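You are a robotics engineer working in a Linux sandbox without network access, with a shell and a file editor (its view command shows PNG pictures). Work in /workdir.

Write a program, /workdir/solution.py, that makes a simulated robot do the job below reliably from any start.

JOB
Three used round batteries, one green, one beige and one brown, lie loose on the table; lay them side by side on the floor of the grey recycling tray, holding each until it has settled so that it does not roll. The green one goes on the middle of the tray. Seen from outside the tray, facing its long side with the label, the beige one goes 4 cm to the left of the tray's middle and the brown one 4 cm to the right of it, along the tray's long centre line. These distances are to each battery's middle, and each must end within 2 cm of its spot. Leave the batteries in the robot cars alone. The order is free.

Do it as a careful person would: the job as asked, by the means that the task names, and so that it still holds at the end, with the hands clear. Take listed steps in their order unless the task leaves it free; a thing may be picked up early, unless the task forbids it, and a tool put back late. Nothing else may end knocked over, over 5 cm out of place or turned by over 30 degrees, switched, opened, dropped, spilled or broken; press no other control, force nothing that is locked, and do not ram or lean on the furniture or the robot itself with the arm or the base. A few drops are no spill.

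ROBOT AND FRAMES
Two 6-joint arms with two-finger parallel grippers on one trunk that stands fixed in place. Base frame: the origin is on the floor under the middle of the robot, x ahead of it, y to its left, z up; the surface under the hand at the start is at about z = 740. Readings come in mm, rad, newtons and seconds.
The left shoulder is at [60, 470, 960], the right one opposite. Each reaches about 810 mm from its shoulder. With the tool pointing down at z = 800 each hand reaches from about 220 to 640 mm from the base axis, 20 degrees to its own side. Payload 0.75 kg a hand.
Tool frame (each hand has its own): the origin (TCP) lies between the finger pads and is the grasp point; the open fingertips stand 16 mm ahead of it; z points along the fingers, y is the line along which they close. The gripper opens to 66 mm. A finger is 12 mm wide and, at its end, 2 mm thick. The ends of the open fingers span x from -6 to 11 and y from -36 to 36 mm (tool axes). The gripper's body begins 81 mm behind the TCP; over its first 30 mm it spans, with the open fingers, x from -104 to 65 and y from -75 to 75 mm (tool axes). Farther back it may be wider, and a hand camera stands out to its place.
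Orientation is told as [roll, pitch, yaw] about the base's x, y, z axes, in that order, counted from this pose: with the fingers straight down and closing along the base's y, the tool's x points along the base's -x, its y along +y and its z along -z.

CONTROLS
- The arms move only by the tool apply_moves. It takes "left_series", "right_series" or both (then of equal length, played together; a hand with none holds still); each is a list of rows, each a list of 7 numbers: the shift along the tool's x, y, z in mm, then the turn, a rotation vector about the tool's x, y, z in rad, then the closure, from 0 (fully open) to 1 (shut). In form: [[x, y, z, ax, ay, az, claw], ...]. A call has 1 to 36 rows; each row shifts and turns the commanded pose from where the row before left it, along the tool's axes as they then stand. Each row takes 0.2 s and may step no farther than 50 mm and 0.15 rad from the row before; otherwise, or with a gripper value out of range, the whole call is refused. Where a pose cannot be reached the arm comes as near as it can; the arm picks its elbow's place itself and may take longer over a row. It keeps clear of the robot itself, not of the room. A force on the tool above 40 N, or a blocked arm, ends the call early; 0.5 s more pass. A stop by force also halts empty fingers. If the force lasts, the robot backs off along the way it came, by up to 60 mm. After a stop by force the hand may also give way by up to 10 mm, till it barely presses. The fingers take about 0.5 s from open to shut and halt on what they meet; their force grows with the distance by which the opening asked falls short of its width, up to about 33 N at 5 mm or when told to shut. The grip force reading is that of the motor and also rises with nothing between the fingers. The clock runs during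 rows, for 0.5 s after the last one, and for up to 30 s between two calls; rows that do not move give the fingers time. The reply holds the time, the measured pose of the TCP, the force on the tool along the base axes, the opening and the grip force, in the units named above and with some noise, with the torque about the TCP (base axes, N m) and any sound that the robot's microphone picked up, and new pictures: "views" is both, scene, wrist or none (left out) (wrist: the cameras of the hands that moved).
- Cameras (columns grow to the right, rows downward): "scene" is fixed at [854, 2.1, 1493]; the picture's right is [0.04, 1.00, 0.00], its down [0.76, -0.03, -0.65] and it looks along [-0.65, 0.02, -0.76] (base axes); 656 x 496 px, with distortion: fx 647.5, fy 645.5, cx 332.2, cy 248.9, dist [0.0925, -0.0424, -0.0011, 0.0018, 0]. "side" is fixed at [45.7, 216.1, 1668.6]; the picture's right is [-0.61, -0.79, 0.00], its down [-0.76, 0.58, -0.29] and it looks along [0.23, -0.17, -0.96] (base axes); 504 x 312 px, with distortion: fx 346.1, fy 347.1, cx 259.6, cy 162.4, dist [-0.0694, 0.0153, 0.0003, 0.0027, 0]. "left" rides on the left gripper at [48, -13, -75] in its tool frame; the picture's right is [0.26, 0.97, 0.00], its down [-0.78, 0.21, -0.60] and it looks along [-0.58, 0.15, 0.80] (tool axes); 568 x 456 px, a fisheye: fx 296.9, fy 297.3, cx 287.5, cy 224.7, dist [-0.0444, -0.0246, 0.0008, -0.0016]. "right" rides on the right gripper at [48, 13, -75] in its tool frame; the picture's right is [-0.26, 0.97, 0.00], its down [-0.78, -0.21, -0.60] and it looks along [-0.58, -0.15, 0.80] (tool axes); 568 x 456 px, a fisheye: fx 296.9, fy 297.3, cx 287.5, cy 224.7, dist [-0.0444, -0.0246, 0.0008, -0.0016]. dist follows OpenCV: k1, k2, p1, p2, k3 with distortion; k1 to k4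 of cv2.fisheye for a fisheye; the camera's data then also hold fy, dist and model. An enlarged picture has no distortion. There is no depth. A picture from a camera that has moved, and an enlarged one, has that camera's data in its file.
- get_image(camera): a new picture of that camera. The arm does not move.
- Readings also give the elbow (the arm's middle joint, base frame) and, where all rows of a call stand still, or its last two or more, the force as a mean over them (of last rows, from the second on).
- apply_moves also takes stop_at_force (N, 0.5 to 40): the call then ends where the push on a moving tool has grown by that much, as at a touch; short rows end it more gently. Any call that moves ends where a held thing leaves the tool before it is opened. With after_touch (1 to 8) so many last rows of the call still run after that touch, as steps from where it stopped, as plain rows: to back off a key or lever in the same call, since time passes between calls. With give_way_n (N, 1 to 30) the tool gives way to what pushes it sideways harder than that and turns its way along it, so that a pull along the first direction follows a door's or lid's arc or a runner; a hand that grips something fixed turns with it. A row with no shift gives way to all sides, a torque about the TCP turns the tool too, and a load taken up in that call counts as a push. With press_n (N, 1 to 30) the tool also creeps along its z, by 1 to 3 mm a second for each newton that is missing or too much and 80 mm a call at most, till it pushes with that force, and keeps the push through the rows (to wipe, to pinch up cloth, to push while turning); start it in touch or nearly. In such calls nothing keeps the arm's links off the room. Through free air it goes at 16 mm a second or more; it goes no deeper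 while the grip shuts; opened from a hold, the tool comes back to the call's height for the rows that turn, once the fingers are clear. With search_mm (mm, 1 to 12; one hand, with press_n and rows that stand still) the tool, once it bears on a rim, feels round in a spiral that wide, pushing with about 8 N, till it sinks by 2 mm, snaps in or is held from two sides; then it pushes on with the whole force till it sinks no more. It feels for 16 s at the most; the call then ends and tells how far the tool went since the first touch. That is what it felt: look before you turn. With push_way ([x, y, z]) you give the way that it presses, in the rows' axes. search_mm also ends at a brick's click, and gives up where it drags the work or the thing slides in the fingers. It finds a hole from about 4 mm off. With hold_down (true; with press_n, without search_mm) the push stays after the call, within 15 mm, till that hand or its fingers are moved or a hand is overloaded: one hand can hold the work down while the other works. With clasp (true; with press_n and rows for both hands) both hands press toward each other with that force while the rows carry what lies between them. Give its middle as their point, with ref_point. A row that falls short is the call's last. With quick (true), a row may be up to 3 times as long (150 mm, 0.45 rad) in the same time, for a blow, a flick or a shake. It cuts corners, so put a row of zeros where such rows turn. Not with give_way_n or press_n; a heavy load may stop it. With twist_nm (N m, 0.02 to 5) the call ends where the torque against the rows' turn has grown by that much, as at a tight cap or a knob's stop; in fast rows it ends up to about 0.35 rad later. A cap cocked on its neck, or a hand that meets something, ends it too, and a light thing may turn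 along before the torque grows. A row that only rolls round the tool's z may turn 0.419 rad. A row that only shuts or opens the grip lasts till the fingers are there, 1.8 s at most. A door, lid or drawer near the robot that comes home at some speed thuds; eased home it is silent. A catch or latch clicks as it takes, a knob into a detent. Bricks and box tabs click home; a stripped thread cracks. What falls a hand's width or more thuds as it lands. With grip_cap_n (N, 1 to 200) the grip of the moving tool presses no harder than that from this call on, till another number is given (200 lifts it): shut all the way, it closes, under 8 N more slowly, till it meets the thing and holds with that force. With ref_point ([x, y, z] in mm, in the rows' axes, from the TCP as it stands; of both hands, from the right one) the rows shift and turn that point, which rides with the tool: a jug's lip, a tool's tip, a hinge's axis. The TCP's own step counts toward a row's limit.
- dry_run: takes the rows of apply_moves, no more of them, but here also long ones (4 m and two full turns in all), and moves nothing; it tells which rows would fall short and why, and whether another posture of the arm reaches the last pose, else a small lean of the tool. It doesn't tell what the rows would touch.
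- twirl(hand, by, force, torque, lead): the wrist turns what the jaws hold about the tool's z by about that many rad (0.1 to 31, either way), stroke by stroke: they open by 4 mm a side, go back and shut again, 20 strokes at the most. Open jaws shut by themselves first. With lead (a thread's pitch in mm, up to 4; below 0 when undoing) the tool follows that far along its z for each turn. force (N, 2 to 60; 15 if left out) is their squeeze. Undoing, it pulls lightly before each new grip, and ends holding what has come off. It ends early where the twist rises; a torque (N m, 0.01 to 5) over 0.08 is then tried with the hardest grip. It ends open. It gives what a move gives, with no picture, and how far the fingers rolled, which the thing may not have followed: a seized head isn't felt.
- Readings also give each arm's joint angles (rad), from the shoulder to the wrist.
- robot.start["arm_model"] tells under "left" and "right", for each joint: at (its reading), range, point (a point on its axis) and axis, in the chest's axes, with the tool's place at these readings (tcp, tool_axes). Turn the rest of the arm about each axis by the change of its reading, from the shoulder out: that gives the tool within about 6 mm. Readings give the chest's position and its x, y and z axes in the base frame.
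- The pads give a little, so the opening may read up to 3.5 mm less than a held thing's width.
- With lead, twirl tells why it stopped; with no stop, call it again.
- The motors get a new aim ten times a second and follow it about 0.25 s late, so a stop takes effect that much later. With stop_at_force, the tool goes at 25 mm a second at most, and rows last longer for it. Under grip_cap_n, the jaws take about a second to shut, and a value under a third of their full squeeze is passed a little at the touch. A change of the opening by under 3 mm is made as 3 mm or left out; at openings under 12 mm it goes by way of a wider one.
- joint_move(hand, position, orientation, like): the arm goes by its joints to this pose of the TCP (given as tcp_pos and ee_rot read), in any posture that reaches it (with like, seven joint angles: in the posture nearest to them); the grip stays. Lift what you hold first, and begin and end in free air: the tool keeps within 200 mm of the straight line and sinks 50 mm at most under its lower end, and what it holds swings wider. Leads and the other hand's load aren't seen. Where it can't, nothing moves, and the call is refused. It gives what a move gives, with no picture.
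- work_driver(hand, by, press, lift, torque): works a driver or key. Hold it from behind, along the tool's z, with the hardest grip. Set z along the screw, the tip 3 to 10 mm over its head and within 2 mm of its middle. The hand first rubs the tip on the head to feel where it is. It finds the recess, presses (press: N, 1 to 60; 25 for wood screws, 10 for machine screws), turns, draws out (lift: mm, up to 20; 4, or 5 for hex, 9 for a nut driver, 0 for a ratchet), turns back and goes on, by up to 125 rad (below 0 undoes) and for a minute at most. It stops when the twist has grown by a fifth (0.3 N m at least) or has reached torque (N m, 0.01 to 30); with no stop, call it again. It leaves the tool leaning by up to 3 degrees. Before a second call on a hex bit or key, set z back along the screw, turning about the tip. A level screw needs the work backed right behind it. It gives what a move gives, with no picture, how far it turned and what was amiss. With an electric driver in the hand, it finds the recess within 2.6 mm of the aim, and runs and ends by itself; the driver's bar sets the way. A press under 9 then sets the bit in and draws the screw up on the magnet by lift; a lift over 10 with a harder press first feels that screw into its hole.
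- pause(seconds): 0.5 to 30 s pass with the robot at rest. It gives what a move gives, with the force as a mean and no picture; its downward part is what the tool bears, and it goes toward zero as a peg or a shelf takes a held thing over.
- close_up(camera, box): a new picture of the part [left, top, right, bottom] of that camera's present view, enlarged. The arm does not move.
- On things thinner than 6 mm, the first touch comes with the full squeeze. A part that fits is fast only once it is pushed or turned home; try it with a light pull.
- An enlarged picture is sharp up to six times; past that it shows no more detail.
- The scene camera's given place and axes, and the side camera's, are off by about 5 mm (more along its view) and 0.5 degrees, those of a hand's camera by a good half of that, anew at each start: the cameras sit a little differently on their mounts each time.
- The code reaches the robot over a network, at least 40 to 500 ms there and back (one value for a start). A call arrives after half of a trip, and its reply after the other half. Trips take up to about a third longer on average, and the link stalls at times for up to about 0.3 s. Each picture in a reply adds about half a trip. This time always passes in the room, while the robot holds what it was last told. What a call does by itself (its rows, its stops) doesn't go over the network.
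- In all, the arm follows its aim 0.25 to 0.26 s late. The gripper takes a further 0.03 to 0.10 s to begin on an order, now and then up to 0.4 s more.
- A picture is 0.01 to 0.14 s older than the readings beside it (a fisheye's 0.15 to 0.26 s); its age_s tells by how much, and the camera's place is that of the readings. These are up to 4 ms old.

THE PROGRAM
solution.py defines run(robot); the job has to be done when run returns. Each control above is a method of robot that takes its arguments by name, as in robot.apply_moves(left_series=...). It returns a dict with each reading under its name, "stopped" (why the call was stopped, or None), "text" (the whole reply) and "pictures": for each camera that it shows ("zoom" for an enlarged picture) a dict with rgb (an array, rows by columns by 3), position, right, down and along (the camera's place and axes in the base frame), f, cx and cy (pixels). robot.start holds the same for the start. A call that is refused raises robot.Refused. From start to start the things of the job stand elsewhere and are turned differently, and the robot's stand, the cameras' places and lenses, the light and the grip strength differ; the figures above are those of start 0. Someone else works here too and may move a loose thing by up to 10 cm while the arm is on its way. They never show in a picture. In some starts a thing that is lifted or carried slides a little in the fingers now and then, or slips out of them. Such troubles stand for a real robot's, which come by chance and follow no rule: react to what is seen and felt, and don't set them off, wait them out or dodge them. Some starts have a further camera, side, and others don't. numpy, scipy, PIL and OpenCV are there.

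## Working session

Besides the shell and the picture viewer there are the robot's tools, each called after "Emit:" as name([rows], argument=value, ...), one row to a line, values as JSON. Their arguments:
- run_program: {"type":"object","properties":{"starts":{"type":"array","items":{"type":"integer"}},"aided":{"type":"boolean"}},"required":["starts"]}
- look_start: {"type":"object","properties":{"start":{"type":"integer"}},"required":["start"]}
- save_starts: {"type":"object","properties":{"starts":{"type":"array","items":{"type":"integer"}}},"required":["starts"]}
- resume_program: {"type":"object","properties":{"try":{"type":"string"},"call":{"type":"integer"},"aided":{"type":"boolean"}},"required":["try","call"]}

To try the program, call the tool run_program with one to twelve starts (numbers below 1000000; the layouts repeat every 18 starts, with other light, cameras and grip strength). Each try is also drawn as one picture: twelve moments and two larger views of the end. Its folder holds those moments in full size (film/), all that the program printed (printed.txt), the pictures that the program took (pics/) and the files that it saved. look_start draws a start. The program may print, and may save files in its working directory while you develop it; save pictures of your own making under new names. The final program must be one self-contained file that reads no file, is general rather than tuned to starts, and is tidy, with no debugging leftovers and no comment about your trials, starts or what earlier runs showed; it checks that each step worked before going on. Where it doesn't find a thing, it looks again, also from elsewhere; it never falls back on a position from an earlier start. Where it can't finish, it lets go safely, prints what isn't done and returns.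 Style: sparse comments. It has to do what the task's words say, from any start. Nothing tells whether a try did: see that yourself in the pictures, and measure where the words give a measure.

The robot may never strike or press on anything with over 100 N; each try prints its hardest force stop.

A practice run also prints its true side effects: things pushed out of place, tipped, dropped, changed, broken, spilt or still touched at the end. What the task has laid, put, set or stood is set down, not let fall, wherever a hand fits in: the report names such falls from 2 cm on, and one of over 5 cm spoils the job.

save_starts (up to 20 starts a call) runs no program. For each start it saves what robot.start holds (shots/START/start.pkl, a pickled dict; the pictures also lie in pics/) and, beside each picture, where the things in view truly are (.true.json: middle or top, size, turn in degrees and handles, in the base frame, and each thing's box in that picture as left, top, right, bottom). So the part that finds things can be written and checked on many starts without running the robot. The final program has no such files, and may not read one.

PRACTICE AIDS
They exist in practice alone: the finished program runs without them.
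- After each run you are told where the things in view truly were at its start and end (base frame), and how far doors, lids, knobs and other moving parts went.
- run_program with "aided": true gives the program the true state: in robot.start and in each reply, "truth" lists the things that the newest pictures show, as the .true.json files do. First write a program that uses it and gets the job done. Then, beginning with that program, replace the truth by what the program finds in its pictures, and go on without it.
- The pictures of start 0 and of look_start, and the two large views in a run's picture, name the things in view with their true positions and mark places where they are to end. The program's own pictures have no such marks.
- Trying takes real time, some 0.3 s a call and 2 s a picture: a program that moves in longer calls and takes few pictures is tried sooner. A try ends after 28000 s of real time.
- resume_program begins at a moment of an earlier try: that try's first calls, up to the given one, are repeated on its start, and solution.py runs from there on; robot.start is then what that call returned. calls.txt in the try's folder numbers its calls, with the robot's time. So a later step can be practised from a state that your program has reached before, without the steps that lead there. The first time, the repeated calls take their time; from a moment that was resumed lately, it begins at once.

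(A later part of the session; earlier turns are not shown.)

```bash
cd /workdir && cat src/job.py
```

```text
# ---------------------------------------------------------------- the job

def agree(one, other, distance=45.0, angle=0.4):
    return norm((one.place - other.place)[:2]) < distance and abs(wrap(one.heading - other.heading, np.pi)) < angle


def offset(thing, places):
    """How far places lie from a thing's middle, along it and across it."""
    return ((places - thing.place) @ turn(UP * thing.heading))[..., :2]


def spot(tray, name):
    return Thing(np.r_[(tray.place + SPOTS[name] * unit(tray.heading))[:2], CELL_HEIGHT], tray.heading + np.pi / 2)


def plan_move(arm, name, cell, goal, margin=0.0, stay=False):
    """Both grips share their pitch, so that the battery is level at either end."""
    ends = arm.holds(cell, margin, stay), arm.holds(goal, margin)
    costs = ends[0][0] + ends[1][0]
    pitch = costs.argmin()
    pick, put = (hand_axes(headings[pitch], PITCHES[pitch], rolls[pitch]) for _, headings, rolls in ends)
    return Plan(costs[pitch], arm, name, pitch, pick, put, None)


class Job:
    def __init__(self, robot):
        self.robot = robot
        self.arms = {side: Arm(robot, side) for side in ("left", "right")}
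        self.cameras = [camera for camera in robot.start["pictures"] if camera not in self.arms]
        self.known = {}
        self.stale = {name: [] for name in NAMES}
        self.laid = set()
        self.label_read = False
        self.origin = None
        self.searches = 0
        self.overview = []

    # -------- looking

    def look(self, camera):
        return View(self.robot.get_image(camera=camera)["pictures"][camera], self.arms.get(camera))

    def forget(self, name):
        self.known.pop(name, None)
        self.laid.discard(name)
        if name == "tray":
            self.laid.clear()
            self.label_read = False

    def take_in(self, views, names):
        """Take over new sightings of things that are unknown or no longer where they were."""
        for name in names:
            old = self.known.get(name)
            seen = [view.tray(old) for view in views] if name == "tray" else sum((view.cells[name] for view in views), [])
            seen = [thing for thing in seen if thing]
            if old and any(agree(old, thing) for thing in seen):
                continue
            seen = [thing for thing in seen if not any(agree(thing, stale) for stale in self.stale[name])]
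            if seen:
                self.forget(name)
                self.known[name] = max(seen, key=lambda thing: thing.score)
                self.stale[name].append(self.known[name])

    def survey(self):
        self.overview = [self.look(camera) for camera in self.cameras]
        self.take_in(self.overview, NAMES)

    def search(self):
        """Sweep the table with the hands' cameras till something that is missing turns up."""
        missing = [name for name in NAMES if name not in self.known]
        for distance, angle in ((470, 0.95), (450, 0.4), (300, 0.7), (330, 0.0)):
            for arm in self.arms.values():
                way = -arm.sign * angle
                arm.move(arm.shoulder * [1, 1, 0] + distance * unit(way) + (TABLE + 160) * UP, hand_axes(way))
                self.take_in([self.look(camera) for camera in (arm.side, *self.cameras)], missing)
                arm.park()
                if any(name in self.known for name in missing):
                    return
        self.searches += 1
        for name in missing:
            self.stale[name].clear()

    def sight_tray(self, view):
        """Follow the tray in a close view."""
        tray = view.tray(self.known["tray"], anywhere=False)
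        if tray:
            if not agree(tray, self.known["tray"]):
                self.forget("tray")
            self.known["tray"] = tray
        return tray

    def label_poses(self):
        """Poses from which a hand's camera faces a long wall, the best for each wall first."""
        tray, options = self.known["tray"], {1: [], -1: []}
        for arm, side, pitch, skew in itertools.product(self.arms.values(), options, (0.3, 0.15, 0), (0, 0.35, -0.35)):
            out = tray.heading + side * np.pi / 2
            pose = tray.place + (90 - 75 * pitch) * unit(out) + 68 * UP, hand_axes(out + np.pi + skew, -pitch)
            if arm.stretch(*pose) < REACH - 10 and abs(arm.wrist_turn(*pose)) < 2.7:
                options[side].append((abs(skew) - 4 * pitch + arm.stretch(*pose) / 1000, arm, pose))
        ranked = [(cost + 2 * rank, arm, pose) for poses in options.values()
                  for rank, (cost, arm, pose) in enumerate(sorted(poses, key=lambda option: option[0]))]
        ranked.sort(key=lambda option: option[0])
        return itertools.islice(((arm, pose) for _, arm, pose in ranked if arm.can_follow([pose])), 4)

    def read_label(self):
        """Turn the tray's heading so that it points to the right for someone facing the label."""
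        old = self.known["tray"]
        trays = [(view, view.tray(old)) for view in self.overview]
        vote = sum(view.label_vote(tray) for view, tray in trays if tray and agree(tray, old))
        for arm, pose in self.label_poses() if abs(vote) < 0.8 else ():
            arm.move(*pose)
            view = self.look(arm.side)
            arm.park()
            tray = view.tray(old, anywhere=False)
            if tray and not agree(tray, old, 70, 0.6):
                self.known["tray"] = tray
                raise Setback("the tray is not where it was seen")
            vote += view.label_vote(tray) if tray else 0
            if abs(vote) >= 0.8:
                break
        if abs(vote) < 0.4:
            self.forget("tray")
            raise Setback("the tray's label could not be made out")
        self.known["tray"] = old._replace(heading=old.heading + np.pi * (vote < 0))
        self.label_read = True

    def glance(self, arm):
        """The batteries near the hand; over the tray, also note which of them are on their spots."""
        view, tray = self.look(arm.side), None
        if norm((arm.place - self.known["tray"].place)[:2]) < 110 and arm.place[2] > CELL_HEIGHT + CARRY + 10:
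            tray = self.sight_tray(view)
        found = (view.corrected(tray.error) if tray else view).cells
        cells = {name: max(seen, key=lambda cell: cell.score) for name, seen in found.items() if seen}
        for name, cell in cells.items():
            if tray and self.label_read and norm(offset(tray, cell.place)) < 90:
                self.known[name] = cell
                self.laid.discard(name)
                if agree(cell, spot(tray, name), TOLERANCE):
                    self.laid.add(name)
        return cells

    def watch(self, arm, name):
        """A battery as the hand's camera shows it once it lies still, or None."""
        last = self.glance(arm).get(name)
        for _ in range(8):
            self.robot.pause(seconds=0.6)
            cell = self.glance(arm).get(name)
            if not cell and not last:
                return None
            if cell and last and agree(cell, last, 1.2, 0.06):
                self.known[name] = cell
                return cell
            last = cell
        self.laid.discard(name)
        raise Setback(f"the {name} battery does not lie still")

    # -------- planning

    def blocked(self, name):
        goal = spot(self.known["tray"], name)
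        others = [self.known[other] for other in SPOTS if other != name and other in self.known]
        return any((abs(offset(goal, cell.place + end * unit(cell.heading))) < [34, 22]).all()
                   for cell in others for end in (-22, -11, 0, 11, 22))

    def plan_relay(self, name, onward):
        """A move to free table; with `onward`, to where an arm can take the battery on to its spot."""
        cell, tray, pitch = self.known[name], self.known["tray"], 3
        points = grid(*WORK_AREA, TABLE, pitch)
        own = (abs(offset(cell, points)) < [38, 24]).all(axis=2)
        clear_of_tray = (abs(offset(tray, points)) > [TRAY_LENGTH / 2, TRAY_WIDTH / 2]).any(axis=2)
        free = [np.pad((view.bare(points, pitch) | own) & clear_of_tray, 1).astype(np.uint8) for view in self.overview]
        room = pitch * np.max([cv2.distanceTransform(mask, cv2.DIST_L2, 5)[1:-1, 1:-1] for mask in free], axis=0)
        sources = [(arm, arm.holds(cell, 8)[0]) for arm in self.arms.values()]
        goals = [(arm, arm.holds(spot(tray, name), 8)[0]) for arm in self.arms.values()]
        options = []
        for index in 4 * np.argwhere(room[::4, ::4] > 32):
            place = np.r_[points[tuple(index)][:2], CELL_HEIGHT]
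            if onward and max(norm(place - arm.shoulder) for arm in self.arms.values()) > REACH + 130:
                continue
            for heading in np.arange(6) * np.pi / 6:
                ends = index + np.outer([1, -1], unit(heading)[:2]) * CELL_LENGTH / 2 / pitch
                spare = min(room[tuple(index)] - 20, map_coordinates(room, ends.T, order=1).min() - CELL_RADIUS)
                if spare < 12:
                    continue
                here = {arm: arm.strains(place, heading, 10).min(axis=(1, 2)) for arm in self.arms.values()}
                cost = (max(36 - spare, 0) / 8) ** 2 + norm(place - cell.place) / 200 + 4
                cost += min((here[arm] + costs).min() for arm, costs in goals) if onward else 0
                options += [(cost + (here[arm] + costs).min(), arm, Thing(place, heading)) for arm, costs in sources]
        if options:
            cost, arm, relay = min(options, key=lambda option: option[0])
            yield plan_move(arm, name, cell, relay)._replace(cost=cost, relay=relay)

    def choose(self):
        """The easiest move that brings a battery nearer its spot, or None."""
        todo = [name for name in SPOTS if name in self.known and name not in self.laid]
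        ready = [name for name in todo if not self.blocked(name)]
        plans = [plan_move(arm, name, self.known[name], spot(self.known["tray"], name), 8)
                 for name in ready for arm in self.arms.values()]
        if min((plan.cost for plan in plans), default=np.inf) > 6:
            inside = [name for name in todo if norm(offset(self.known["tray"], self.known[name].place)) < 80]
            plans += [plan for name in ready or inside for plan in self.plan_relay(name, bool(ready))]
        for plan in sorted(plans, key=lambda plan: plan.cost):
            if np.isfinite(plan.cost):
                start, end, arm = self.known[plan.name].place, self.goal(plan).place, plan.arm
                if arm.can_follow([arm.above(start, plan.pick, HOVER), (start - 8 * UP, plan.pick),
                                   (start + CARRY * UP, plan.pick), (end + CARRY * UP, plan.put), (end - 4 * UP, plan.put)]):
                    return plan
        return None

    def goal(self, plan):
        return plan.relay or spot(self.known["tray"], plan.name)

    # -------- handling

    def line_up(self, plan):
        """Bring the open fingers over the battery by the hand's camera; None if it is already on its spot."""
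        arm, name, height = plan.arm, plan.name, HOVER
        for _ in range(9):
            aim = self.known[name]
            arm.move(*arm.above(aim.place, plan.pick, height), step=30 if height > LOW else 15)
            cell = self.watch(arm, name)
            if name in self.laid:
                return None
            if not cell:
                if height == HIGH:
                    self.forget(name)
                    raise Setback(f"the {name} battery is not where it was seen")
                height = HOVER if height == LOW else HIGH
                arm.rise(CARRY)
                arm.opening = FULL_OPENING
                continue
            if height == LOW and agree(cell, aim, 6, 0.08) and (abs(offset(cell, arm.place)) < [5, 2.5]).all():
                return plan
            plan = plan_move(arm, name, cell, self.goal(plan), stay=True)._replace(relay=plan.relay)
            if not np.isfinite(plan.cost):
                raise Setback(f"the {name} battery needs another approach")
            if agree(cell, aim, 25, 0.3) and norm(turn_vector(plan.pick @ arm.axes.T)) < 0.4 and height < HIGH:
                height, arm.opening = LOW, self.opening_for(cell)
            else:
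                height = HOVER
                arm.rise(HOVER)
        raise Setback(f"the hand could not be lined up with the {name} battery")

    def opening_for(self, cell):
        """As wide as the room on both sides of the battery allows."""
        points = cell.place + grid((-12, 13), (-30, 31), TABLE - CELL_HEIGHT, 3) @ turn(UP * cell.heading).T
        beside = np.r_[0:4, -4:0]
        roomy = any(view.bare(points, 3)[:, beside].all() for view in self.overview)
        return 36.0 if roomy else 30.0

    def straddle(self, arm, name):
        """Bring the fingertips down on both sides of the battery's middle."""
        cell = self.known[name]
        for _ in range(3):
            arm.move(*arm.above(cell.place, arm.aim[1], NEAR), step=8)
            arm.feel_down()
            arm.ease_off()
            arm.note_surface()
            seen = self.glance(arm).get(name, cell)
            if arm.sag > 19 or not agree(seen, cell, 25, 0.25):
                break
            cell = self.known[name] = seen
            if (abs(offset(cell, arm.place)) < [7, 6]).all():
                return cell
            arm.move(arm.place + NEAR * UP, step=8)
        raise Setback(f"the fingers did not come down on both sides of the {name} battery")

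    def pick(self, plan):
        arm, name, opening = plan.arm, plan.name, plan.arm.opening
        cell = self.straddle(arm, name)
        self.origin = name, cell, arm.aim[1]
        arm.grip(0, 5)
        for _ in range(3):
            if arm.gap > 2 * CELL_RADIUS + 2:
                arm.move(arm.place + 1.5 * UP)
        if abs(arm.gap - 2 * CELL_RADIUS + 1) > 3:
            arm.grip(opening)
            raise Setback(f"the fingers did not close on the {name} battery")
        del self.known[name]
        self.stale[name] = [other for view in self.overview for other in view.cells[name] if not agree(other, cell, angle=np.pi)]
        arm.move(arm.place + CARRY * UP, step=10)

    def carry(self, plan):
        """Bring the battery over its goal, following the tray by the hand's camera."""
        arm = plan.arm
        for attempt in range(6):
            goal = self.goal(plan)
            costs, headings, rolls = arm.holds(goal, stay=attempt > 0)
            if not np.isfinite(costs[plan.pitch]):
                raise Setback(f"the {plan.name} battery's spot needs another grip")
            axes = hand_axes(headings[plan.pitch], PITCHES[plan.pitch], rolls[plan.pitch])
            arm.move(goal.place + (CARRY + arm.sag) * UP, axes, step=24)
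            if not arm.holding():
                raise Setback(f"the {plan.name} battery slipped out")
            if plan.relay:
                return goal.place, axes
            if not self.sight_tray(self.look(arm.side)):
                self.take_in([self.look(camera) for camera in self.cameras], ["tray"])
            elif agree(self.goal(plan), goal, 6, 0.06):
                return self.goal(plan).place, axes
        raise Setback("the tray could not be made out from above")

    def set_down(self, arm, place, axes, highest=14.0):
        arm.move(*arm.above(place, axes, NEAR + 3), step=8)
        arm.feel_down()
        if arm.place[2] > CELL_HEIGHT + max(arm.sag, 0) + highest:
            raise Setback("something is under the battery")
        self.robot.pause(seconds=1.0)
        arm.ease_off()
        # The fingers stay close on both sides till the battery has come to rest.
        arm.grip(19, 8)
        arm.grip(26, 4)
        arm.move(arm.place - 20 * axes[:, 2], step=5)
        arm.rise(CARRY + 5)
        arm.opening = FULL_OPENING

    def transfer(self, plan):
        plan = self.line_up(plan)
        if plan:
            self.pick(plan)
            place, axes = self.carry(plan)
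            self.set_down(plan.arm, place, axes)
            self.known[plan.name] = self.goal(plan)
            plan.arm.move(*plan.arm.above(place, axes, HOVER + 15))
            self.watch(plan.arm, plan.name)

    def clear_hands(self, highest=14.0):
        """Put back what a hand still holds and take both hands out of the way."""
        for arm in self.arms.values():
            if not arm.in_step:
                if arm.place[2] < CELL_HEIGHT + LOW:
                    arm.play([(arm.place + LOW * share * UP, arm.axes) for share in (0.3, 0.6, 1, 1)])
                arm.synchronise()
            if arm.holding():
                name, cell, axes = self.origin
                arm.rise(CARRY)
                arm.move(cell.place + (CARRY + arm.sag) * UP, axes, step=24)
                self.set_down(arm, cell.place, axes, highest)
                self.known[name] = cell
            arm.park()

    def advance(self):
        """One round of looking and acting. False when there is nothing more to do."""
        self.clear_hands()
        self.survey()
        if len(self.laid) == len(SPOTS):
            return False
        if "tray" in self.known:
            if not self.label_read:
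                self.read_label()
            plan = self.choose()
            if plan:
                self.transfer(plan)
                return True
            out_of_reach = [name for name in SPOTS if name in self.known and name not in self.laid]
            for name in out_of_reach:
                self.forget(name)
            if out_of_reach:
                return True
        if self.searches >= 2:
            return False
        self.search()
        return True


def run(robot):
    job = Job(robot)
    job.take_in([View(robot.start["pictures"][camera]) for camera in job.cameras], NAMES)
    for _ in range(20):
        try:
            if not job.advance():
                break
        except (Setback, robot.Refused) as setback:
            print(f"Setback: {setback}")
    for _ in range(2):
        try:
            job.clear_hands(highest=np.inf)
            break
        except (Setback, robot.Refused) as setback:
            print(f"Setback: {setback}")
    undone = [name for name in SPOTS if name not in job.laid]
    print(f"Not done: not seen on its spot in the tray: {', '.join(undone)}." if undone else "All three batteries are laid.")
```

```bash
cd /workdir && cat src/vision.py; cat src/debug.py; cat ed.py build.sh
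```

```text
# ---------------------------------------------------------------- pictures

# Hue (degrees), hue tolerance, and least and greatest saturation of each sleeve against the table.
SLEEVES = {"green": (-145, 30, 0.2, 2.0), "brown": (-36, 19, 0.1, 0.62), "beige": (-86, 26, 0.065, 0.34)}
# Cross-sections of a finger: tool z, least and greatest x, thickness.
FINGER = [(17, -6, 6, 3), (-35, -14, 17, 18), (-35, -14, 20, 26), (-68, -14, 26, 34)]


def grid(x_range, y_range, z, pitch):
    x, y = np.meshgrid(np.arange(*x_range, pitch), np.arange(*y_range, pitch), indexing="ij")
    return np.dstack([x, y, np.full_like(x, z)]).astype(float)


def blur(image, sigma):
    return cv2.GaussianBlur(image.astype(np.float32), (0, 0), sigma)


def disc(radius):
    return cv2.getStructuringElement(cv2.MORPH_ELLIPSE, (2 * radius + 1,) * 2)


class View:
    """A picture with its camera; `arm` is given for a hand's camera."""

    def __init__(self, picture, arm=None):
        self.lens, self.arm = picture, arm
        self.origin = np.array(picture["position"], float)
        self.axes = np.array([picture[key] for key in ("right", "down", "along")], float)
        self.pivot = self.origin
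        self.rgb = blur(picture["rgb"], 0.7)
        self.clear = np.ones(self.rgb.shape[:2], np.float32)
        if arm is not None:
            self.hide_fingers(arm)
            self.origin, self.pivot = self.origin - arm.sag * UP, arm.place - arm.sag * UP
        colours, clear = self.sample(grid(*WORK_AREA, TABLE, 6))
        colours = colours[clear] if clear.sum() > 50 else self.rgb.reshape(-1, 3)
        bright = colours[:, 1] >= 0.75 * np.percentile(colours[:, 1], 90)
        self.white = np.maximum(np.median(colours[bright], axis=0), 20)
        unclipped = bright & (colours.max(axis=1) < 250)
        if unclipped.sum() > 30:
            self.white = self.white[1] * np.median((colours[unclipped] + 1) / (colours[unclipped, 1:2] + 1), axis=0)

    def hide_fingers(self, arm):
        hidden = np.zeros(self.clear.shape, np.uint8)
        for side, part in itertools.product((1, -1), (FINGER[:2], FINGER[2:])):
            corners = [[x, side * (arm.gap / 2 + y), z - GRASP_AHEAD]
                       for z, back, front, thick in part for x in (back, front) for y in (0, thick)]
            pixels = self.project(arm.place + np.array(corners) @ arm.axes.T)[0]
            cv2.fillConvexPoly(hidden, cv2.convexHull(pixels.astype(np.int32)), 1)
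        dark = self.rgb.max(axis=2) < 0.45 * np.percentile(self.rgb.max(axis=2), 90)
        hidden = cv2.erode(hidden, disc(14)) | (cv2.dilate(hidden, disc(14)) & dark)
        self.clear = 1 - cv2.dilate(hidden, disc(2)).astype(np.float32)

    def corrected(self, error):
        """This view with its camera leant about the base's x and y and raised."""
        view, spin = copy.copy(self), turn([*error[:2], 0])
        view.origin = self.pivot + spin @ (self.origin - self.pivot) + error[2] * UP
        view.axes = self.axes @ spin.T
        return view

    def project(self, points):
        x, y, z = np.moveaxis((points - self.origin) @ self.axes.T, -1, 0)
        k = np.r_[self.lens["dist"], 0] if self.lens.get("dist") is not None else np.zeros(5)
        radius = np.hypot(x, y) + 1e-9
        angle = np.arctan2(radius, z)
        if self.lens.get("model") == "fisheye":
            scale = angle * np.polyval([k[3], k[2], k[1], k[0], 1], angle ** 2) / radius
            x, y, ahead = x * scale, y * scale, angle < 1.03
        else:
            x, y, ahead = x / np.maximum(z, 1), y / np.maximum(z, 1), angle < 0.85
            r2 = x * x + y * y
            scale = np.polyval([k[4], k[1], k[0], 1], r2)
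            x, y = (x * scale + 2 * k[2] * x * y + k[3] * (r2 + 2 * x * x),
                    y * scale + 2 * k[3] * x * y + k[2] * (r2 + 2 * y * y))
        pixels = [self.lens["f"] * x + self.lens["cx"], self.lens.get("fy", self.lens["f"]) * y + self.lens["cy"]]
        return np.clip(np.stack(pixels, -1), -5000, 5000).astype(np.float32), ahead

    def sample(self, points):
        """Colours at a 2-D array of points, and which of them the camera can see."""
        pixels, ahead = self.project(points)
        clear = cv2.remap(self.clear, pixels, None, cv2.INTER_LINEAR) > 0.99
        return cv2.remap(self.rgb, pixels, None, cv2.INTER_LINEAR, borderMode=cv2.BORDER_REPLICATE), clear & ahead

    def tones(self, points, sigma=1.0):
        """Brightness and colour (red and blue against green) relative to the table's."""
        colours, clear = self.sample(points)
        logs = blur(np.log(colours / self.white + 0.03), sigma)
        return np.exp(logs[..., 1]) - 0.03, logs[..., 0] - logs[..., 1], logs[..., 2] - logs[..., 1], clear

    def grain(self, place):
        """Millimetres to a pixel at this place."""
        return norm(place - self.origin) / self.lens["f"]

    def cells(self):
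        """The matches for a loose battery of each colour."""
        points = grid(*WORK_AREA, CELL_HEIGHT, 1)
        light, red, blue, clear = self.tones(points, 1.2)
        saturation, hue = np.hypot(red, blue), np.degrees(np.arctan2(blue, red))
        plain = (saturation < 0.1) & (light > 0.3)
        found = {name: [] for name in SLEEVES}
        for name, (own_hue, spread, least, most) in SLEEVES.items():
            lit = light > 0.45 if name == "beige" else light > 0.09
            mask = (abs(wrap(hue - own_hue, 360)) < spread) & (saturation > least) & lit & clear
            mask = cv2.morphologyEx(mask.astype(np.uint8), cv2.MORPH_CLOSE, disc(3))
            count, labels, boxes, _ = cv2.connectedComponentsWithStats(cv2.morphologyEx(mask, cv2.MORPH_OPEN, disc(1)))
            for label in range(1, count):
                left, top, wide, high, area = boxes[label]
                if not 200 < area < 2200 or min(top, left, len(mask) - top - high, len(mask.T) - left - wide) < 15:
                    continue
                box = np.s_[top - 15:top + high + 15, left - 15:left + wide + 15]
                blob = (labels[box] == label).astype(np.uint8)
                if np.median(saturation[box][blob > 0]) > most:
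                    continue
                # Print leaves notches in a sleeve's colour.
                cv2.fillConvexPoly(blob, cv2.convexHull(cv2.findNonZero(blob)), 1)
                ring = (cv2.dilate(blob, disc(12)) > cv2.dilate(blob, disc(5))) & clear[box]
                edge = cv2.dilate(blob, disc(3)) > blob
                cell = self.measure_cell(points[box][blob > 0])
                alone = np.clip((plain[box][ring].sum() / max(ring.sum(), 1) - 0.2) / 0.6, 0, 1)
                score = cell.score * alone * clear[box][edge].mean() ** 2 * min(area / blob.sum() / 0.7, 1) ** 2
                if self.arm is not None:
                    score *= np.clip((320 - norm((cell.place - self.pivot)[:2])) / 120, 0, 1)
                if score > 0.3:
                    found[name].append(cell._replace(score=score))
        return found

    def measure_cell(self, points):
        place = points.mean(axis=0)
        spread, ways = np.linalg.eigh(np.cov(points[:, :2].T))
        width, length = np.sqrt(12 * spread)
        heading = np.arctan2(ways[1, 1], ways[0, 1])
        sight = self.origin - place
        along, across = sight[:2] @ turn(UP * heading)[:2, :2] / sight[2]
        # From aslant the far end's arc bulges out and the sleeve looks wider.
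        bulge = 0.8 * CELL_RADIUS * along
        place = place + bulge / 2 * unit(heading)
        misfit = np.log([length / (CELL_LENGTH + abs(bulge)), width / (2 * CELL_RADIUS * np.hypot(1, across))])
        slack = 1 + 0.2 * self.grain(place) + 0.003 * norm(sight[:2]) * (self.arm is not None)
        doubt = np.diag([0.13, 0.23]) ** 2 * slack ** 2 + (12 / sight[2]) ** 2
        filled = min(len(points) / (0.92 * width * length), 1)
        return Thing(place, heading, np.exp(-0.5 * misfit @ np.linalg.solve(doubt, misfit)) * filled ** 3)

    def tray(self, guess=None, anywhere=True):
        """The grey tray; its heading is the one nearest the guess, up to half a turn."""
        starts = []
        if guess is not None:
            starts += [guess] + [Thing(guess.place + 40 * unit(guess.heading + way), guess.heading)
                                 for way in np.arange(4) * np.pi / 2]
        if anywhere:
            starts += [Thing(place, way) for place in self.grey_patches() for way in np.arange(4) * np.pi / 4]
        rough = sorted((self.fit_tray(start, stages=(7,)) for start in starts), key=lambda fit: -fit.score)
        tray = max((self.fit_tray(fit) for fit in rough[:3]), key=lambda fit: fit.score, default=None)
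        if tray is None or tray.score < 0.58:
            return None
        near = 0 if guess is None else guess.heading
        return tray._replace(heading=near + wrap(tray.heading - near, np.pi))

    def grey_patches(self):
        """Places that are grey and have table on two opposite sides."""
        points = grid(*WORK_AREA, TABLE + TRAY_HEIGHT / 2, 4)
        light, red, blue, clear = self.tones(points, 0.5)
        neutral = clear & (np.hypot(red + 0.02, blue - 0.02) < 0.07)
        grey, table = blur(neutral & (light > 0.33) & (light < 0.76), 8), blur(neutral & (light > 0.76), 6)
        shifts = [24 * unit(angle)[:2] for angle in np.arange(6) * np.pi / 6]
        flanked = np.mean([shift(table, way, order=0) * shift(table, -way, order=0) for way in shifts], axis=0)
        match = grey ** 2 * (flanked + 0.05 * blur(table, 22))
        for _ in range(3):
            at = np.unravel_index(match.argmax(), match.shape)
            if match[at] > 0.002:
                yield np.r_[points[at][:2], TABLE]
            match[norm(points - points[at], axis=2) < 70] = 0

    def draw_tray(self, rays, fit, soft):
        """The brightness that a tray would give these rays, and how far it covers them."""
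        view = self.corrected(fit[3:6])
        frame = turn(UP * fit[2])
        origin, sights = (view.origin - [*fit[:2], TABLE]) @ frame, rays @ view.axes @ frame
        slopes = sights[..., :2] / np.minimum(sights[..., 2:], -1e-3)

        def outside(height):
            past = abs(origin[:2] + slopes * (height - origin[2])) - [TRAY_LENGTH / 2 - 9, TRAY_WIDTH / 2 - 9]
            x, y = past[..., 0], past[..., 1]
            return np.hypot(np.maximum(x, 0), np.maximum(y, 0)) + np.minimum(np.maximum(x, y), 0) - 8

        def paint(below, distance, shade):
            return below + (shade - below) * (0.5 - 0.5 * np.tanh(distance / soft))

        rim, base, floor = outside(TRAY_HEIGHT), outside(0), outside(2) + 2
        body = np.minimum(np.minimum(rim, base), outside(TRAY_HEIGHT / 2))
        light = paint(paint(1 - 0.47 * np.exp(-np.maximum(base, 0) / 11), body, 0.39), rim, 0.55)
        inner = paint(0.32, floor, 0.63 - 0.22 * np.exp(np.minimum(floor, 0) / 10))
        return paint(light, rim + 2, inner), body

    def fit_tray(self, guess, stages=(7, 3, 1.5)):
        """Fit the tray's place and heading together with the camera's error and the light."""
        doubt = np.array([0.001, 0.001, 2, 0.3] if self.arm is None else [0.05, 0.05, 4, 0.3])
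        fit = np.r_[guess.place[:2], guess.heading, 0, 0, 0, 0]
        nudges = np.diag([0.3, 0.3, 0.003, 0.001, 0.001, 0.3, 0.01])
        for pitch in stages:
            view = self.corrected(fit[3:6])
            points = grid((-110, 111), (-90, 91), TRAY_HEIGHT / 2, pitch) @ turn(UP * fit[2]).T + [*fit[:2], TABLE]
            light, red, blue, clear = view.tones(points, 0.6)
            usable = clear & (np.hypot(red + 0.015, blue - 0.015) < 0.085) & (light > 0.17)
            rays = (points - view.origin) @ view.axes.T
            soft = np.hypot(0.8 * pitch, self.grain(guess.place))

            def misses(fit, sharpen=0.7 if pitch < 2 else 0.0):
                drawn = np.minimum(self.draw_tray(rays, fit, soft)[0] * np.exp(fit[6]), 255 / self.white[1])
                miss = usable * (drawn - light) / 0.08
                # Edges count for more than soft shadows.
                return miss[usable] - sharpen * blur(miss, 4)[usable] / blur(usable, 4)[usable]

            for _ in range(8):
                miss = misses(fit)
                slopes = np.array([(misses(fit + nudge) - miss) / nudge.sum() for nudge in nudges])
                weighted = slopes / (1 + miss ** 2 / pitch) ** 2 * (pitch / 12) ** 2
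                prior = np.r_[1e-3, 1e-3, 1, doubt ** -2]
                step = np.linalg.solve(weighted @ slopes.T + np.diag(prior), weighted @ miss + prior * np.r_[0, 0, 0, fit[3:]])
                fit = fit - step * min(1.3, 2 * pitch / (norm(step[:2]) + 1e-9))
        body = self.draw_tray(rays, fit, soft)[1]
        match = np.zeros(light.shape)
        match[usable] = np.exp(-0.5 * (misses(fit, 0) / 1.3) ** 2)
        tray, border = clear & (body < 0), clear & (body > 0) & (body < 20)
        shown = min(tray.sum() / (body < 0).sum() / 0.45, 1) if tray.any() else 0
        inside = match[tray].sum() / max((tray & usable).sum(), 0.75 * tray.sum(), 1)
        score = shown * inside * min(match[border].sum() / (border.sum() + 1) / 0.6, 1)
        return Thing(np.r_[fit[:2], TABLE], fit[2], score * np.exp(-np.maximum(abs(fit[3:] / doubt) - 3, 0).sum()), fit[3:6])

    def wall(self, tray, side):
        """How much brighter a long wall's middle is than its ends, and how many pixels high it shows."""
        view, along, out = self.corrected(tray.error), unit(tray.heading), unit(tray.heading + side * np.pi / 2)
        middle = tray.place + out * TRAY_WIDTH / 2 + UP * TRAY_HEIGHT / 2
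        sight = (view.origin - middle) / norm(view.origin - middle)
        height = TRAY_HEIGHT * sight @ out
        across = np.cross(sight, along) / norm(np.cross(sight, along))
        rows, columns = np.mgrid[-5:5.1:0.5, -50:51]
        light, red, blue, clear = view.tones(middle + rows[..., None] * across + columns[..., None] * along, 1.5)
        parts = np.s_[:, :19], np.s_[:, 30:71], np.s_[:, -19:]
        usable = clear & (np.hypot(red, blue) < 0.12) & (light > 0.15)
        shown = np.min([usable[part].mean(axis=1) for part in parts], axis=0) > 0.4
        if height < 2 or shown.mean() < 0.6:
            return 0.0, 0.0
        left, centre, right = (np.average(light[part][shown], 1, usable[part][shown]) for part in parts)
        return (centre / np.maximum(left, right)).max() - 1, height / self.grain(middle)

    def label_vote(self, tray):
        """Up to 1 where the label is to the right of the tray's heading, down to -1 where it is to the left."""
        vote = 0.0
        for side in (1, -1):
            contrast, pixels = self.wall(tray, side)
            vote -= side * np.clip((contrast - 0.14) / 0.1, -1, 1) * np.clip((pixels - 3) / 6, 0, 1)
        return vote

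    def bare(self, points, pitch):
        """Where a grid of points shows bare table."""
        light, red, blue, clear = self.tones(points, 1.5 / pitch)
        around = cv2.morphologyEx(light * clear, cv2.MORPH_CLOSE, disc(int(40 / pitch)))
        return clear & (light > np.maximum(0.8 * around, 0.68)) & (np.hypot(red, blue) < 0.07)


import pickle as _pk, types as _ty
np.set_printoptions(precision=1, suppress=True, linewidth=200)
_LOG = []; _S = {'t': 0, 'truth': None}
_F = open('debug.txt', 'w'); _print = print
def _p(*a): _print(f"[{_S['t']:.0f}]", *a, file=_F, flush=True)
def print(*a): _print(*a); _p('PRINT', *a)
def _th(t): return None if t is None else f"{t.place[:2]} {np.degrees(t.heading):.0f}d s{t.score:.2f}"
def _wrap(cls, name, before=None, after=None):
    f = getattr(cls, name)
    def g(self, *a, **k):
        if before: before(self, *a, **k)
        r = f(self, *a, **k)
        if after: after(self, r, *a, **k)
        return r
    setattr(cls, name, g)
def _read(self, reply):
    _S['t'] = reply.get('t', 0)
    _S.setdefault('tr', []).append('%.1f/%.0f' % (reply[self.side + '_tcp_pos'][2] % 100, reply.get(self.side + '_mean force', reply[self.side + '_force'])[2]))
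_wrap(Arm, 'read', _read)
def _look(self, camera):
    r = self.robot.get_image(camera=camera); a = self.arms.get(camera); _S['truth'] = r.get('truth')
    _LOG.append((f"{_S['t']:.0f}", camera, r['pictures'][camera], r.get('truth'), {s: (a.place, a.axes, a.gap, a.sag) for s, a in self.arms.items()}))
    return View(r['pictures'][camera], a)
Job.look = _look
_wrap(Job, 'survey', None, lambda s, r: _p('survey', {n: _th(t) for n, t in s.known.items()}, s.laid))
_wrap(Job, 'search', lambda s: _p('SEARCH'))
_wrap(Job, 'forget', lambda s, n: n in s.known and _p('FORGET', n, _th(s.known[n])))
_wrap(View, 'label_vote', None, lambda s, r, t: _p('vote', s.arm and s.arm.side, f'{r:.2f}', np.round([s.wall(t, 1), s.wall(t, -1)], 2).tolist(), _th(t)))
def _ang(R): return np.degrees(split_axes(R)[0][:2]), round(np.degrees(split_axes(R)[1]))
_wrap(Job, 'choose', None, lambda s, r: _p('PLAN', r and (r.name, r.arm.side, round(r.cost, 1), round(np.degrees(PITCHES[r.pitch])), *_ang(r.pick), *_ang(r.put), _th(r.relay))))
_wrap(Arm, 'can_follow', None, lambda s, r, p: r or _p('CANNOT', s.side, [q[0] for q in p]))
_wrap(Job, 'sight_tray', None, lambda s, r, v: _p(f'  #{len(_LOG)-1} tray', _th(r), r and np.r_[np.degrees(r.error[:2]), r.error[2]]))
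def _gl(s, r, arm):
    _p(f'  #{len(_LOG)-1} at', arm.place, 'err', arm.place - arm.aim[0], f'gap {arm.gap:.0f} sag {arm.sag:.1f}', {n: _th(t) + f' off{offset(t, arm.place)}' for n, t in r.items() if norm(t.place - arm.place) < 140}, s.laid or '')
_wrap(Job, 'glance', None, _gl)
_wrap(Arm, 'feel_down', lambda s: _S.update(tr=_S['tr'][-1:]), lambda s, r: _p('  touch', s.place, f'gap {s.gap:.1f}', len(_S['tr']), ' '.join(_S['tr'][-5:])))
_wrap(Arm, 'ease_off', lambda s: _S.update(tr=[]), lambda s, r: _p('  eased', s.place, len(_S['tr']), ' '.join(_S['tr'][-3:])))
_wrap(Arm, 'grip', None, lambda s, r, o, *a: o == 0 and _p('  shut', s.place, f'gap {s.gap:.1f}'))
_run = run
def run(robot):
    try: _run(robot)
    finally:
        for e in _LOG: e[2]['rgb'] = cv2.imencode('.png', e[2]['rgb'])[1]
        _pk.dump(_LOG, open('log.pkl', 'wb'))
def sub(path,old,new):
    path='src/'+path+'.py';s=open(path).read();assert s.count(old)==1,(path,old,s.count(old));open(path,'w').write(s.replace(old,new))
def between(path,start,end,new):
    path='src/'+path+'.py';s=open(path).read();assert s.count(start)==1,(path,start,s.count(start))
    i=s.index(start);j=len(s) if end is None else s.index(end,i+len(start));open(path,'w').write(s[:i]+new+s[j:])
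cd /workdir; { cat src/head.py src/motion.py; printf '\n\n'; cat src/vision.py src/job.py; [ "$1" = final ] || cat src/debug.py; } > solution.py; python -m pyflakes solution.py 2>/dev/null; python -c "import ast;ast.parse(open('solution.py').read())"
```

```bash
cd /workdir && cat runs/014_start10/debug.txt | cut -c1-230; ls runs/014_start10; grep -n -i "dry_run" runs/014_start10/calls.txt | tail
```

```text
[11] survey {'tray': '[273.   70.1] 3d s0.93', 'green': '[ 298.5 -135.7] 88d s0.86', 'brown': '[252.3 -63.9] 89d s0.69', 'beige': '[319.7 337.6] 89d s0.91'} set()
[11] vote None 0.00 [[0.0, 0.0], [0.0, 0.0]] [272.8  70.1] 3d s0.94
[11] vote None 0.00 [[-0.06, 1.83], [0.0, 0.0]] [270.1  67.9] 3d s0.93
[24] vote left -1.00 [[0.53, 23.32], [0.0, 0.0]] [266.1  70.2] 1d s0.86
[24] PLAN ('beige', 'left', np.float64(0.1), 0, array([ 0., -0.]), -91, array([ 0., -0.]), -87, None)
[27]   #3 at [321.5 336.2 825.1] err [ 1.8 -1.4  1.1] gap 66 sag 0.0 {'beige': '[321.8 338.9] 88d s0.93 off[-2.7  0.2]'} 
[27]   #4 at [321.5 336.2 825.1] err [ 1.8 -1.4  1.1] gap 66 sag 0.0 {'beige': '[321.9 338.9] 88d s0.92 off[-2.7  0.3]'} 
[32]   #5 at [322.8 338.7 779.3] err [ 1.  -0.2  0.3] gap 36 sag 0.0 {'beige': '[320.8 337.6] 87d s0.95 off[ 1.1 -2. ]'} 
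[32]   #6 at [322.8 338.7 779.3] err [ 1.  -0.2  0.3] gap 36 sag 0.0 {'beige': '[320.8 337.6] 88d s0.95 off[ 1.1 -2. ]'} 
[46]   touch [320.3 337.3 747.1] gap 35.8 10 63.3/7 61.2/7 59.5/6 56.9/7 56.1/11
[51]   eased [318.7 338.1 747.6] 4 56.1/4 56.2/-0 56.6/-2
[51]   #7 at [318.7 338.1 747.6] err [0. 0. 0.] gap 36 sag -1.5 {'beige': '[320.3 335.8] 88d s0.87 off[2.2 1.6]'} 
[54]   shut [317.6 338.2 747.5] gap 13.2
[60]   #8 tray [272.  69.] 178d s0.76 [ 0.7 -1.9 -1.9]
[62]   #9 tray [272.3  68.4] 178d s0.77 [ 0.5 -1.1 -0.9]
[75]   touch [312.1  68.2 751.3] gap 12.9 9 65.4/5 62.7/5 60.7/6 60.3/8 60.3/11
[89]   eased [309.7  71.6 751.9] 10 60.4/-1 60.5/-2 60.9/-3
[100]   #10 tray [272.5  67.5] 180d s0.85 [ 0.3 -0.6 -2.8]
[100]   #10 at [313.   66.6 836.5] err [ 0.7 -0.7 -1. ] gap 66 sag -1.5 {'beige': '[314.3  70.7] 89d s0.97 off[-4.1  1.2]'} {'beige'}
[100]   #11 tray [272.4  67.5] 180d s0.85 [ 0.2 -0.5 -2.7]
[100]   #11 at [313.   66.6 836.5] err [ 0.7 -0.7 -1. ] gap 66 sag -1.5 {'beige': '[314.   70.9] 89d s0.93 off[-4.3  0.9]'} {'beige'}
[106] survey {'tray': '[272.4  67.5] 180d s0.85', 'green': '[ 298.5 -135.7] 88d s0.86', 'brown': '[252.3 -63.9] 89d s0.69', 'beige': '[314.   70.9] 89d s0.93'} {'beige'}
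[106] PLAN ('green', 'right', np.float64(0.7), -9, array([ 9. , -0.3]), 88, array([9. , 0.1]), 90, None)
[112]   #14 at [ 300.9 -140.9  824.8] err [2.5 1.8 1.4] gap 66 sag 0.0 {'green': '[ 297.2 -132.2] 86d s0.91 off[-8.5 -4.2]'} {'beige'}
[112]   #15 at [ 300.9 -140.9  824.8] err [2.5 1.8 1.4] gap 66 sag 0.0 {'green': '[ 297.  -132.3] 86d s0.90 off[-8.3 -4.4]'} {'beige'}
[116]   #16 at [ 298.1 -131.1  779. ] err [1.  1.3 0. ] gap 36 sag 0.0 {} {'beige'}
[116]   #17 at [ 298.1 -131.1  779. ] err [1.  1.3 0. ] gap 36 sag 0.0 {} {'beige'}
[121]   #18 at [ 296.6 -140.5  822.1] err [ 0.  -1.1 -1.3] gap 66 sag 0.0 {'green': '[ 197.7 -162.4] 53d s0.87 off[ 77.5 -65.2]'} {'beige'}
[121]   #19 at [ 296.6 -140.5  822.1] err [ 0.  -1.1 -1.3] gap 66 sag 0.0 {'green': '[ 197.8 -162.4] 53d s0.89 off[ 77.5 -65.1]', 'brown': '[254.8 -51.9] 88d s0.32 off[-87.  -44.9]'} {'beige'}
[121] PRINT Setback: the green battery needs another approach
[126] survey {'tray': '[272.4  67.5] 180d s0.85', 'green': '[ 197.8 -162.4] 53d s0.89', 'brown': '[252.3 -63.9] 89d s0.69', 'beige': '[314.   70.9] 89d s0.93'} {'beige'}
[126] PLAN ('brown', 'left', np.float64(6.2), -6, array([-5.9,  6.1]), -91, array([-6.1, 11.9]), -89, None)
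[134]   #22 at [257.9 -59.2 822.4] err [ 0.9  0.2 -1.1] gap 66 sag 0.0 {'brown': '[250.4 -71.7] 88d s0.96 off[12.8 -7. ]'} {'beige'}
[134]   #23 at [257.9 -59.2 822.4] err [ 0.9  0.2 -1.1] gap 66 sag 0.0 {'brown': '[250.4 -71.9] 88d s0.96 off[13. -7.]'} {'beige'}
[138]   #24 at [250.4 -71.1 774.3] err [-0.   0.8 -4.7] gap 36 sag 0.0 {'brown': '[249.6 -71.8] 88d s0.99 off[ 0.7 -0.7]'} {'beige'}
[138]   #25 at [250.4 -71.1 774.3] err [-0.   0.8 -4.7] gap 36 sag 0.0 {'brown': '[249.6 -72. ] 88d s0.99 off[ 0.9 -0.7]'} {'beige'}
[149]   touch [249.2 -70.1 751. ] gap 35.8 7 65.1/5 62.9/5 60.6/5 59.9/7 59.8/9
[170]   eased [245.5 -64.4 751.5] 16 60.0/-6 60.2/-6 60.4/-7
[170]   #26 at [245.5 -64.4 751.5] err [0. 0. 0.] gap 36 sag -0.7 {'brown': '[249.  -73.1] 88d s0.82 off[8.6 3.9]'} {'beige'}
[182]   touch [248.8 -73.8 751.1] gap 35.6 8 63.7/4 63.4/5 59.5/5 59.5/6 59.9/9
[198]   eased [247.5 -71.3 751.8] 13 60.3/-3 60.4/-3 60.7/-4
[198]   #27 at [247.5 -71.3 751.8] err [0. 0. 0.] gap 36 sag -0.2 {'brown': '[249.4 -72.3] 88d s0.87 off[0.9 2. ]'} {'beige'}
[201]   shut [247.2 -70.8 753. ] gap 12.9
[206]   #28 tray [267.9  69.2] 178d s0.64 [ 1.2  1.  -3.3]
[218]   touch [227.8  70.3 755.1] gap 12.9 8 69.0/5 67.3/5 65.4/6 64.3/7 63.9/10
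[237]   eased [224.6  76.6 757.2] 14 64.4/-9 64.4/-10 66.0/-10
[246]   #29 tray [268.8  71.4] 180d s0.79 [ 1.6  0.1 -5.2]
[246]   #29 at [239.   79.7 837. ] err [ 1.9 -0.1 -0.3] gap 66 sag -0.2 {'brown': '[226.2  79. ] 91d s0.95 off[  0.5 -12.8]', 'beige': '[312.7  74.9] 88d s0.36 off[ 2.  73.8]'} {'beige', 'brown'}
[246]   #30 tray [270.8  71.2] 180d s0.81 [ 2.1 -0.3 -4.1]
[246]   #30 at [239.   79.7 837. ] err [ 1.9 -0.1 -0.3] gap 66 sag -0.2 {'brown': '[227.  79.] 90d s0.95 off[  0.8 -12. ]', 'beige': '[314.   74.7] 88d s0.40 off[ 2.7 75.1]'} {'beige', 'brown'}
[253] survey {'tray': '[270.8  71.2] 180d s0.81', 'green': '[ 197.8 -162.4] 53d s0.89', 'beige': '[314.   74.7] 88d s0.40', 'brown': '[227.  79.] 90d s0.95'} {'beige', 'brown'}
[253] CANNOT right [array([ 215.7, -153. ,  819.2]), array([ 197.8, -162.4,  741. ]), array([ 197.8, -162.4,  789. ]), array([ 282., -156.,  789.]), array([ 282., -156.,  745.])]
[253] PLAN None
[253] FORGET green [ 197.8 -162.4] 53d s0.89
[253] survey {'tray': '[270.8  71.2] 180d s0.81', 'beige': '[314.   74.7] 88d s0.40', 'brown': '[227.  79.] 90d s0.95', 'green': '[ 200.5 -172. ] 53d s0.76'} {'beige', 'brown'}
[253] CANNOT right [array([ 216.6, -161.2,  819.6]), array([ 200.5, -172. ,  741. ]), array([ 200.5, -172. ,  789. ]), array([ 282., -168.,  789.]), array([ 282., -168.,  745.])]
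[253] PLAN None
[253] FORGET green [ 200.5 -172. ] 53d s0.76
[253] survey {'tray': '[270.8  71.2] 180d s0.81', 'beige': '[314.   74.7] 88d s0.40', 'brown': '[227.  79.] 90d s0.95'} {'beige', 'brown'}
[253] PLAN None
[253] SEARCH
[318] survey {'tray': '[270.8  71.2] 180d s0.81', 'beige': '[314.   74.7] 88d s0.40', 'brown': '[227.  79.] 90d s0.95', 'green': '[ 200.5 -172. ] 53d s0.76'} {'beige', 'brown'}
[318] CANNOT right [array([ 216.6, -161.2,  819.6]), array([ 200.5, -172. ,  741. ]), array([ 200.5, -172. ,  789. ]), array([ 282., -168.,  789.]), array([ 282., -168.,  745.])]
[318] PLAN None
[318] FORGET green [ 200.5 -172. ] 53d s0.76
[318] survey {'tray': '[270.8  71.2] 180d s0.81', 'beige': '[314.   74.7] 88d s0.40', 'brown': '[227.  79.] 90d s0.95'} {'beige', 'brown'}
[318] PLAN None
[318] SEARCH
[382] survey {'tray': '[270.8  71.2] 180d s0.81', 'beige': '[314.   74.7] 88d s0.40', 'brown': '[227.  79.] 90d s0.95', 'green': '[ 200.5 -171.9] 53d s0.77'} {'beige', 'brown'}
[382] CANNOT right [array([ 216.6, -161.1,  819.6]), array([ 200.5, -171.9,  741. ]), array([ 200.5, -171.9,  789. ]), array([ 282., -168.,  789.]), array([ 282., -168.,  745.])]
[382] PLAN None
[382] FORGET green [ 200.5 -171.9] 53d s0.77
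[382] survey {'tray': '[270.8  71.2] 180d s0.81', 'beige': '[314.   74.7] 88d s0.40', 'brown': '[227.  79.] 90d s0.95'} {'beige', 'brown'}
[382] PLAN None
[382] PRINT Not done: not seen on its spot in the tray: green.
calls.txt
debug.txt
film
film.png
log.pkl
pics
printed.txt
solution.py
7:7 15.0 s dry_run
12:12 24.7 s dry_run
73:73 108.6 s dry_run
90:90 129.3 s dry_run
184:184 255.7 s dry_run
187:187 258.5 s dry_run
232:232 321.3 s dry_run
277:277 385.1 s dry_run
```

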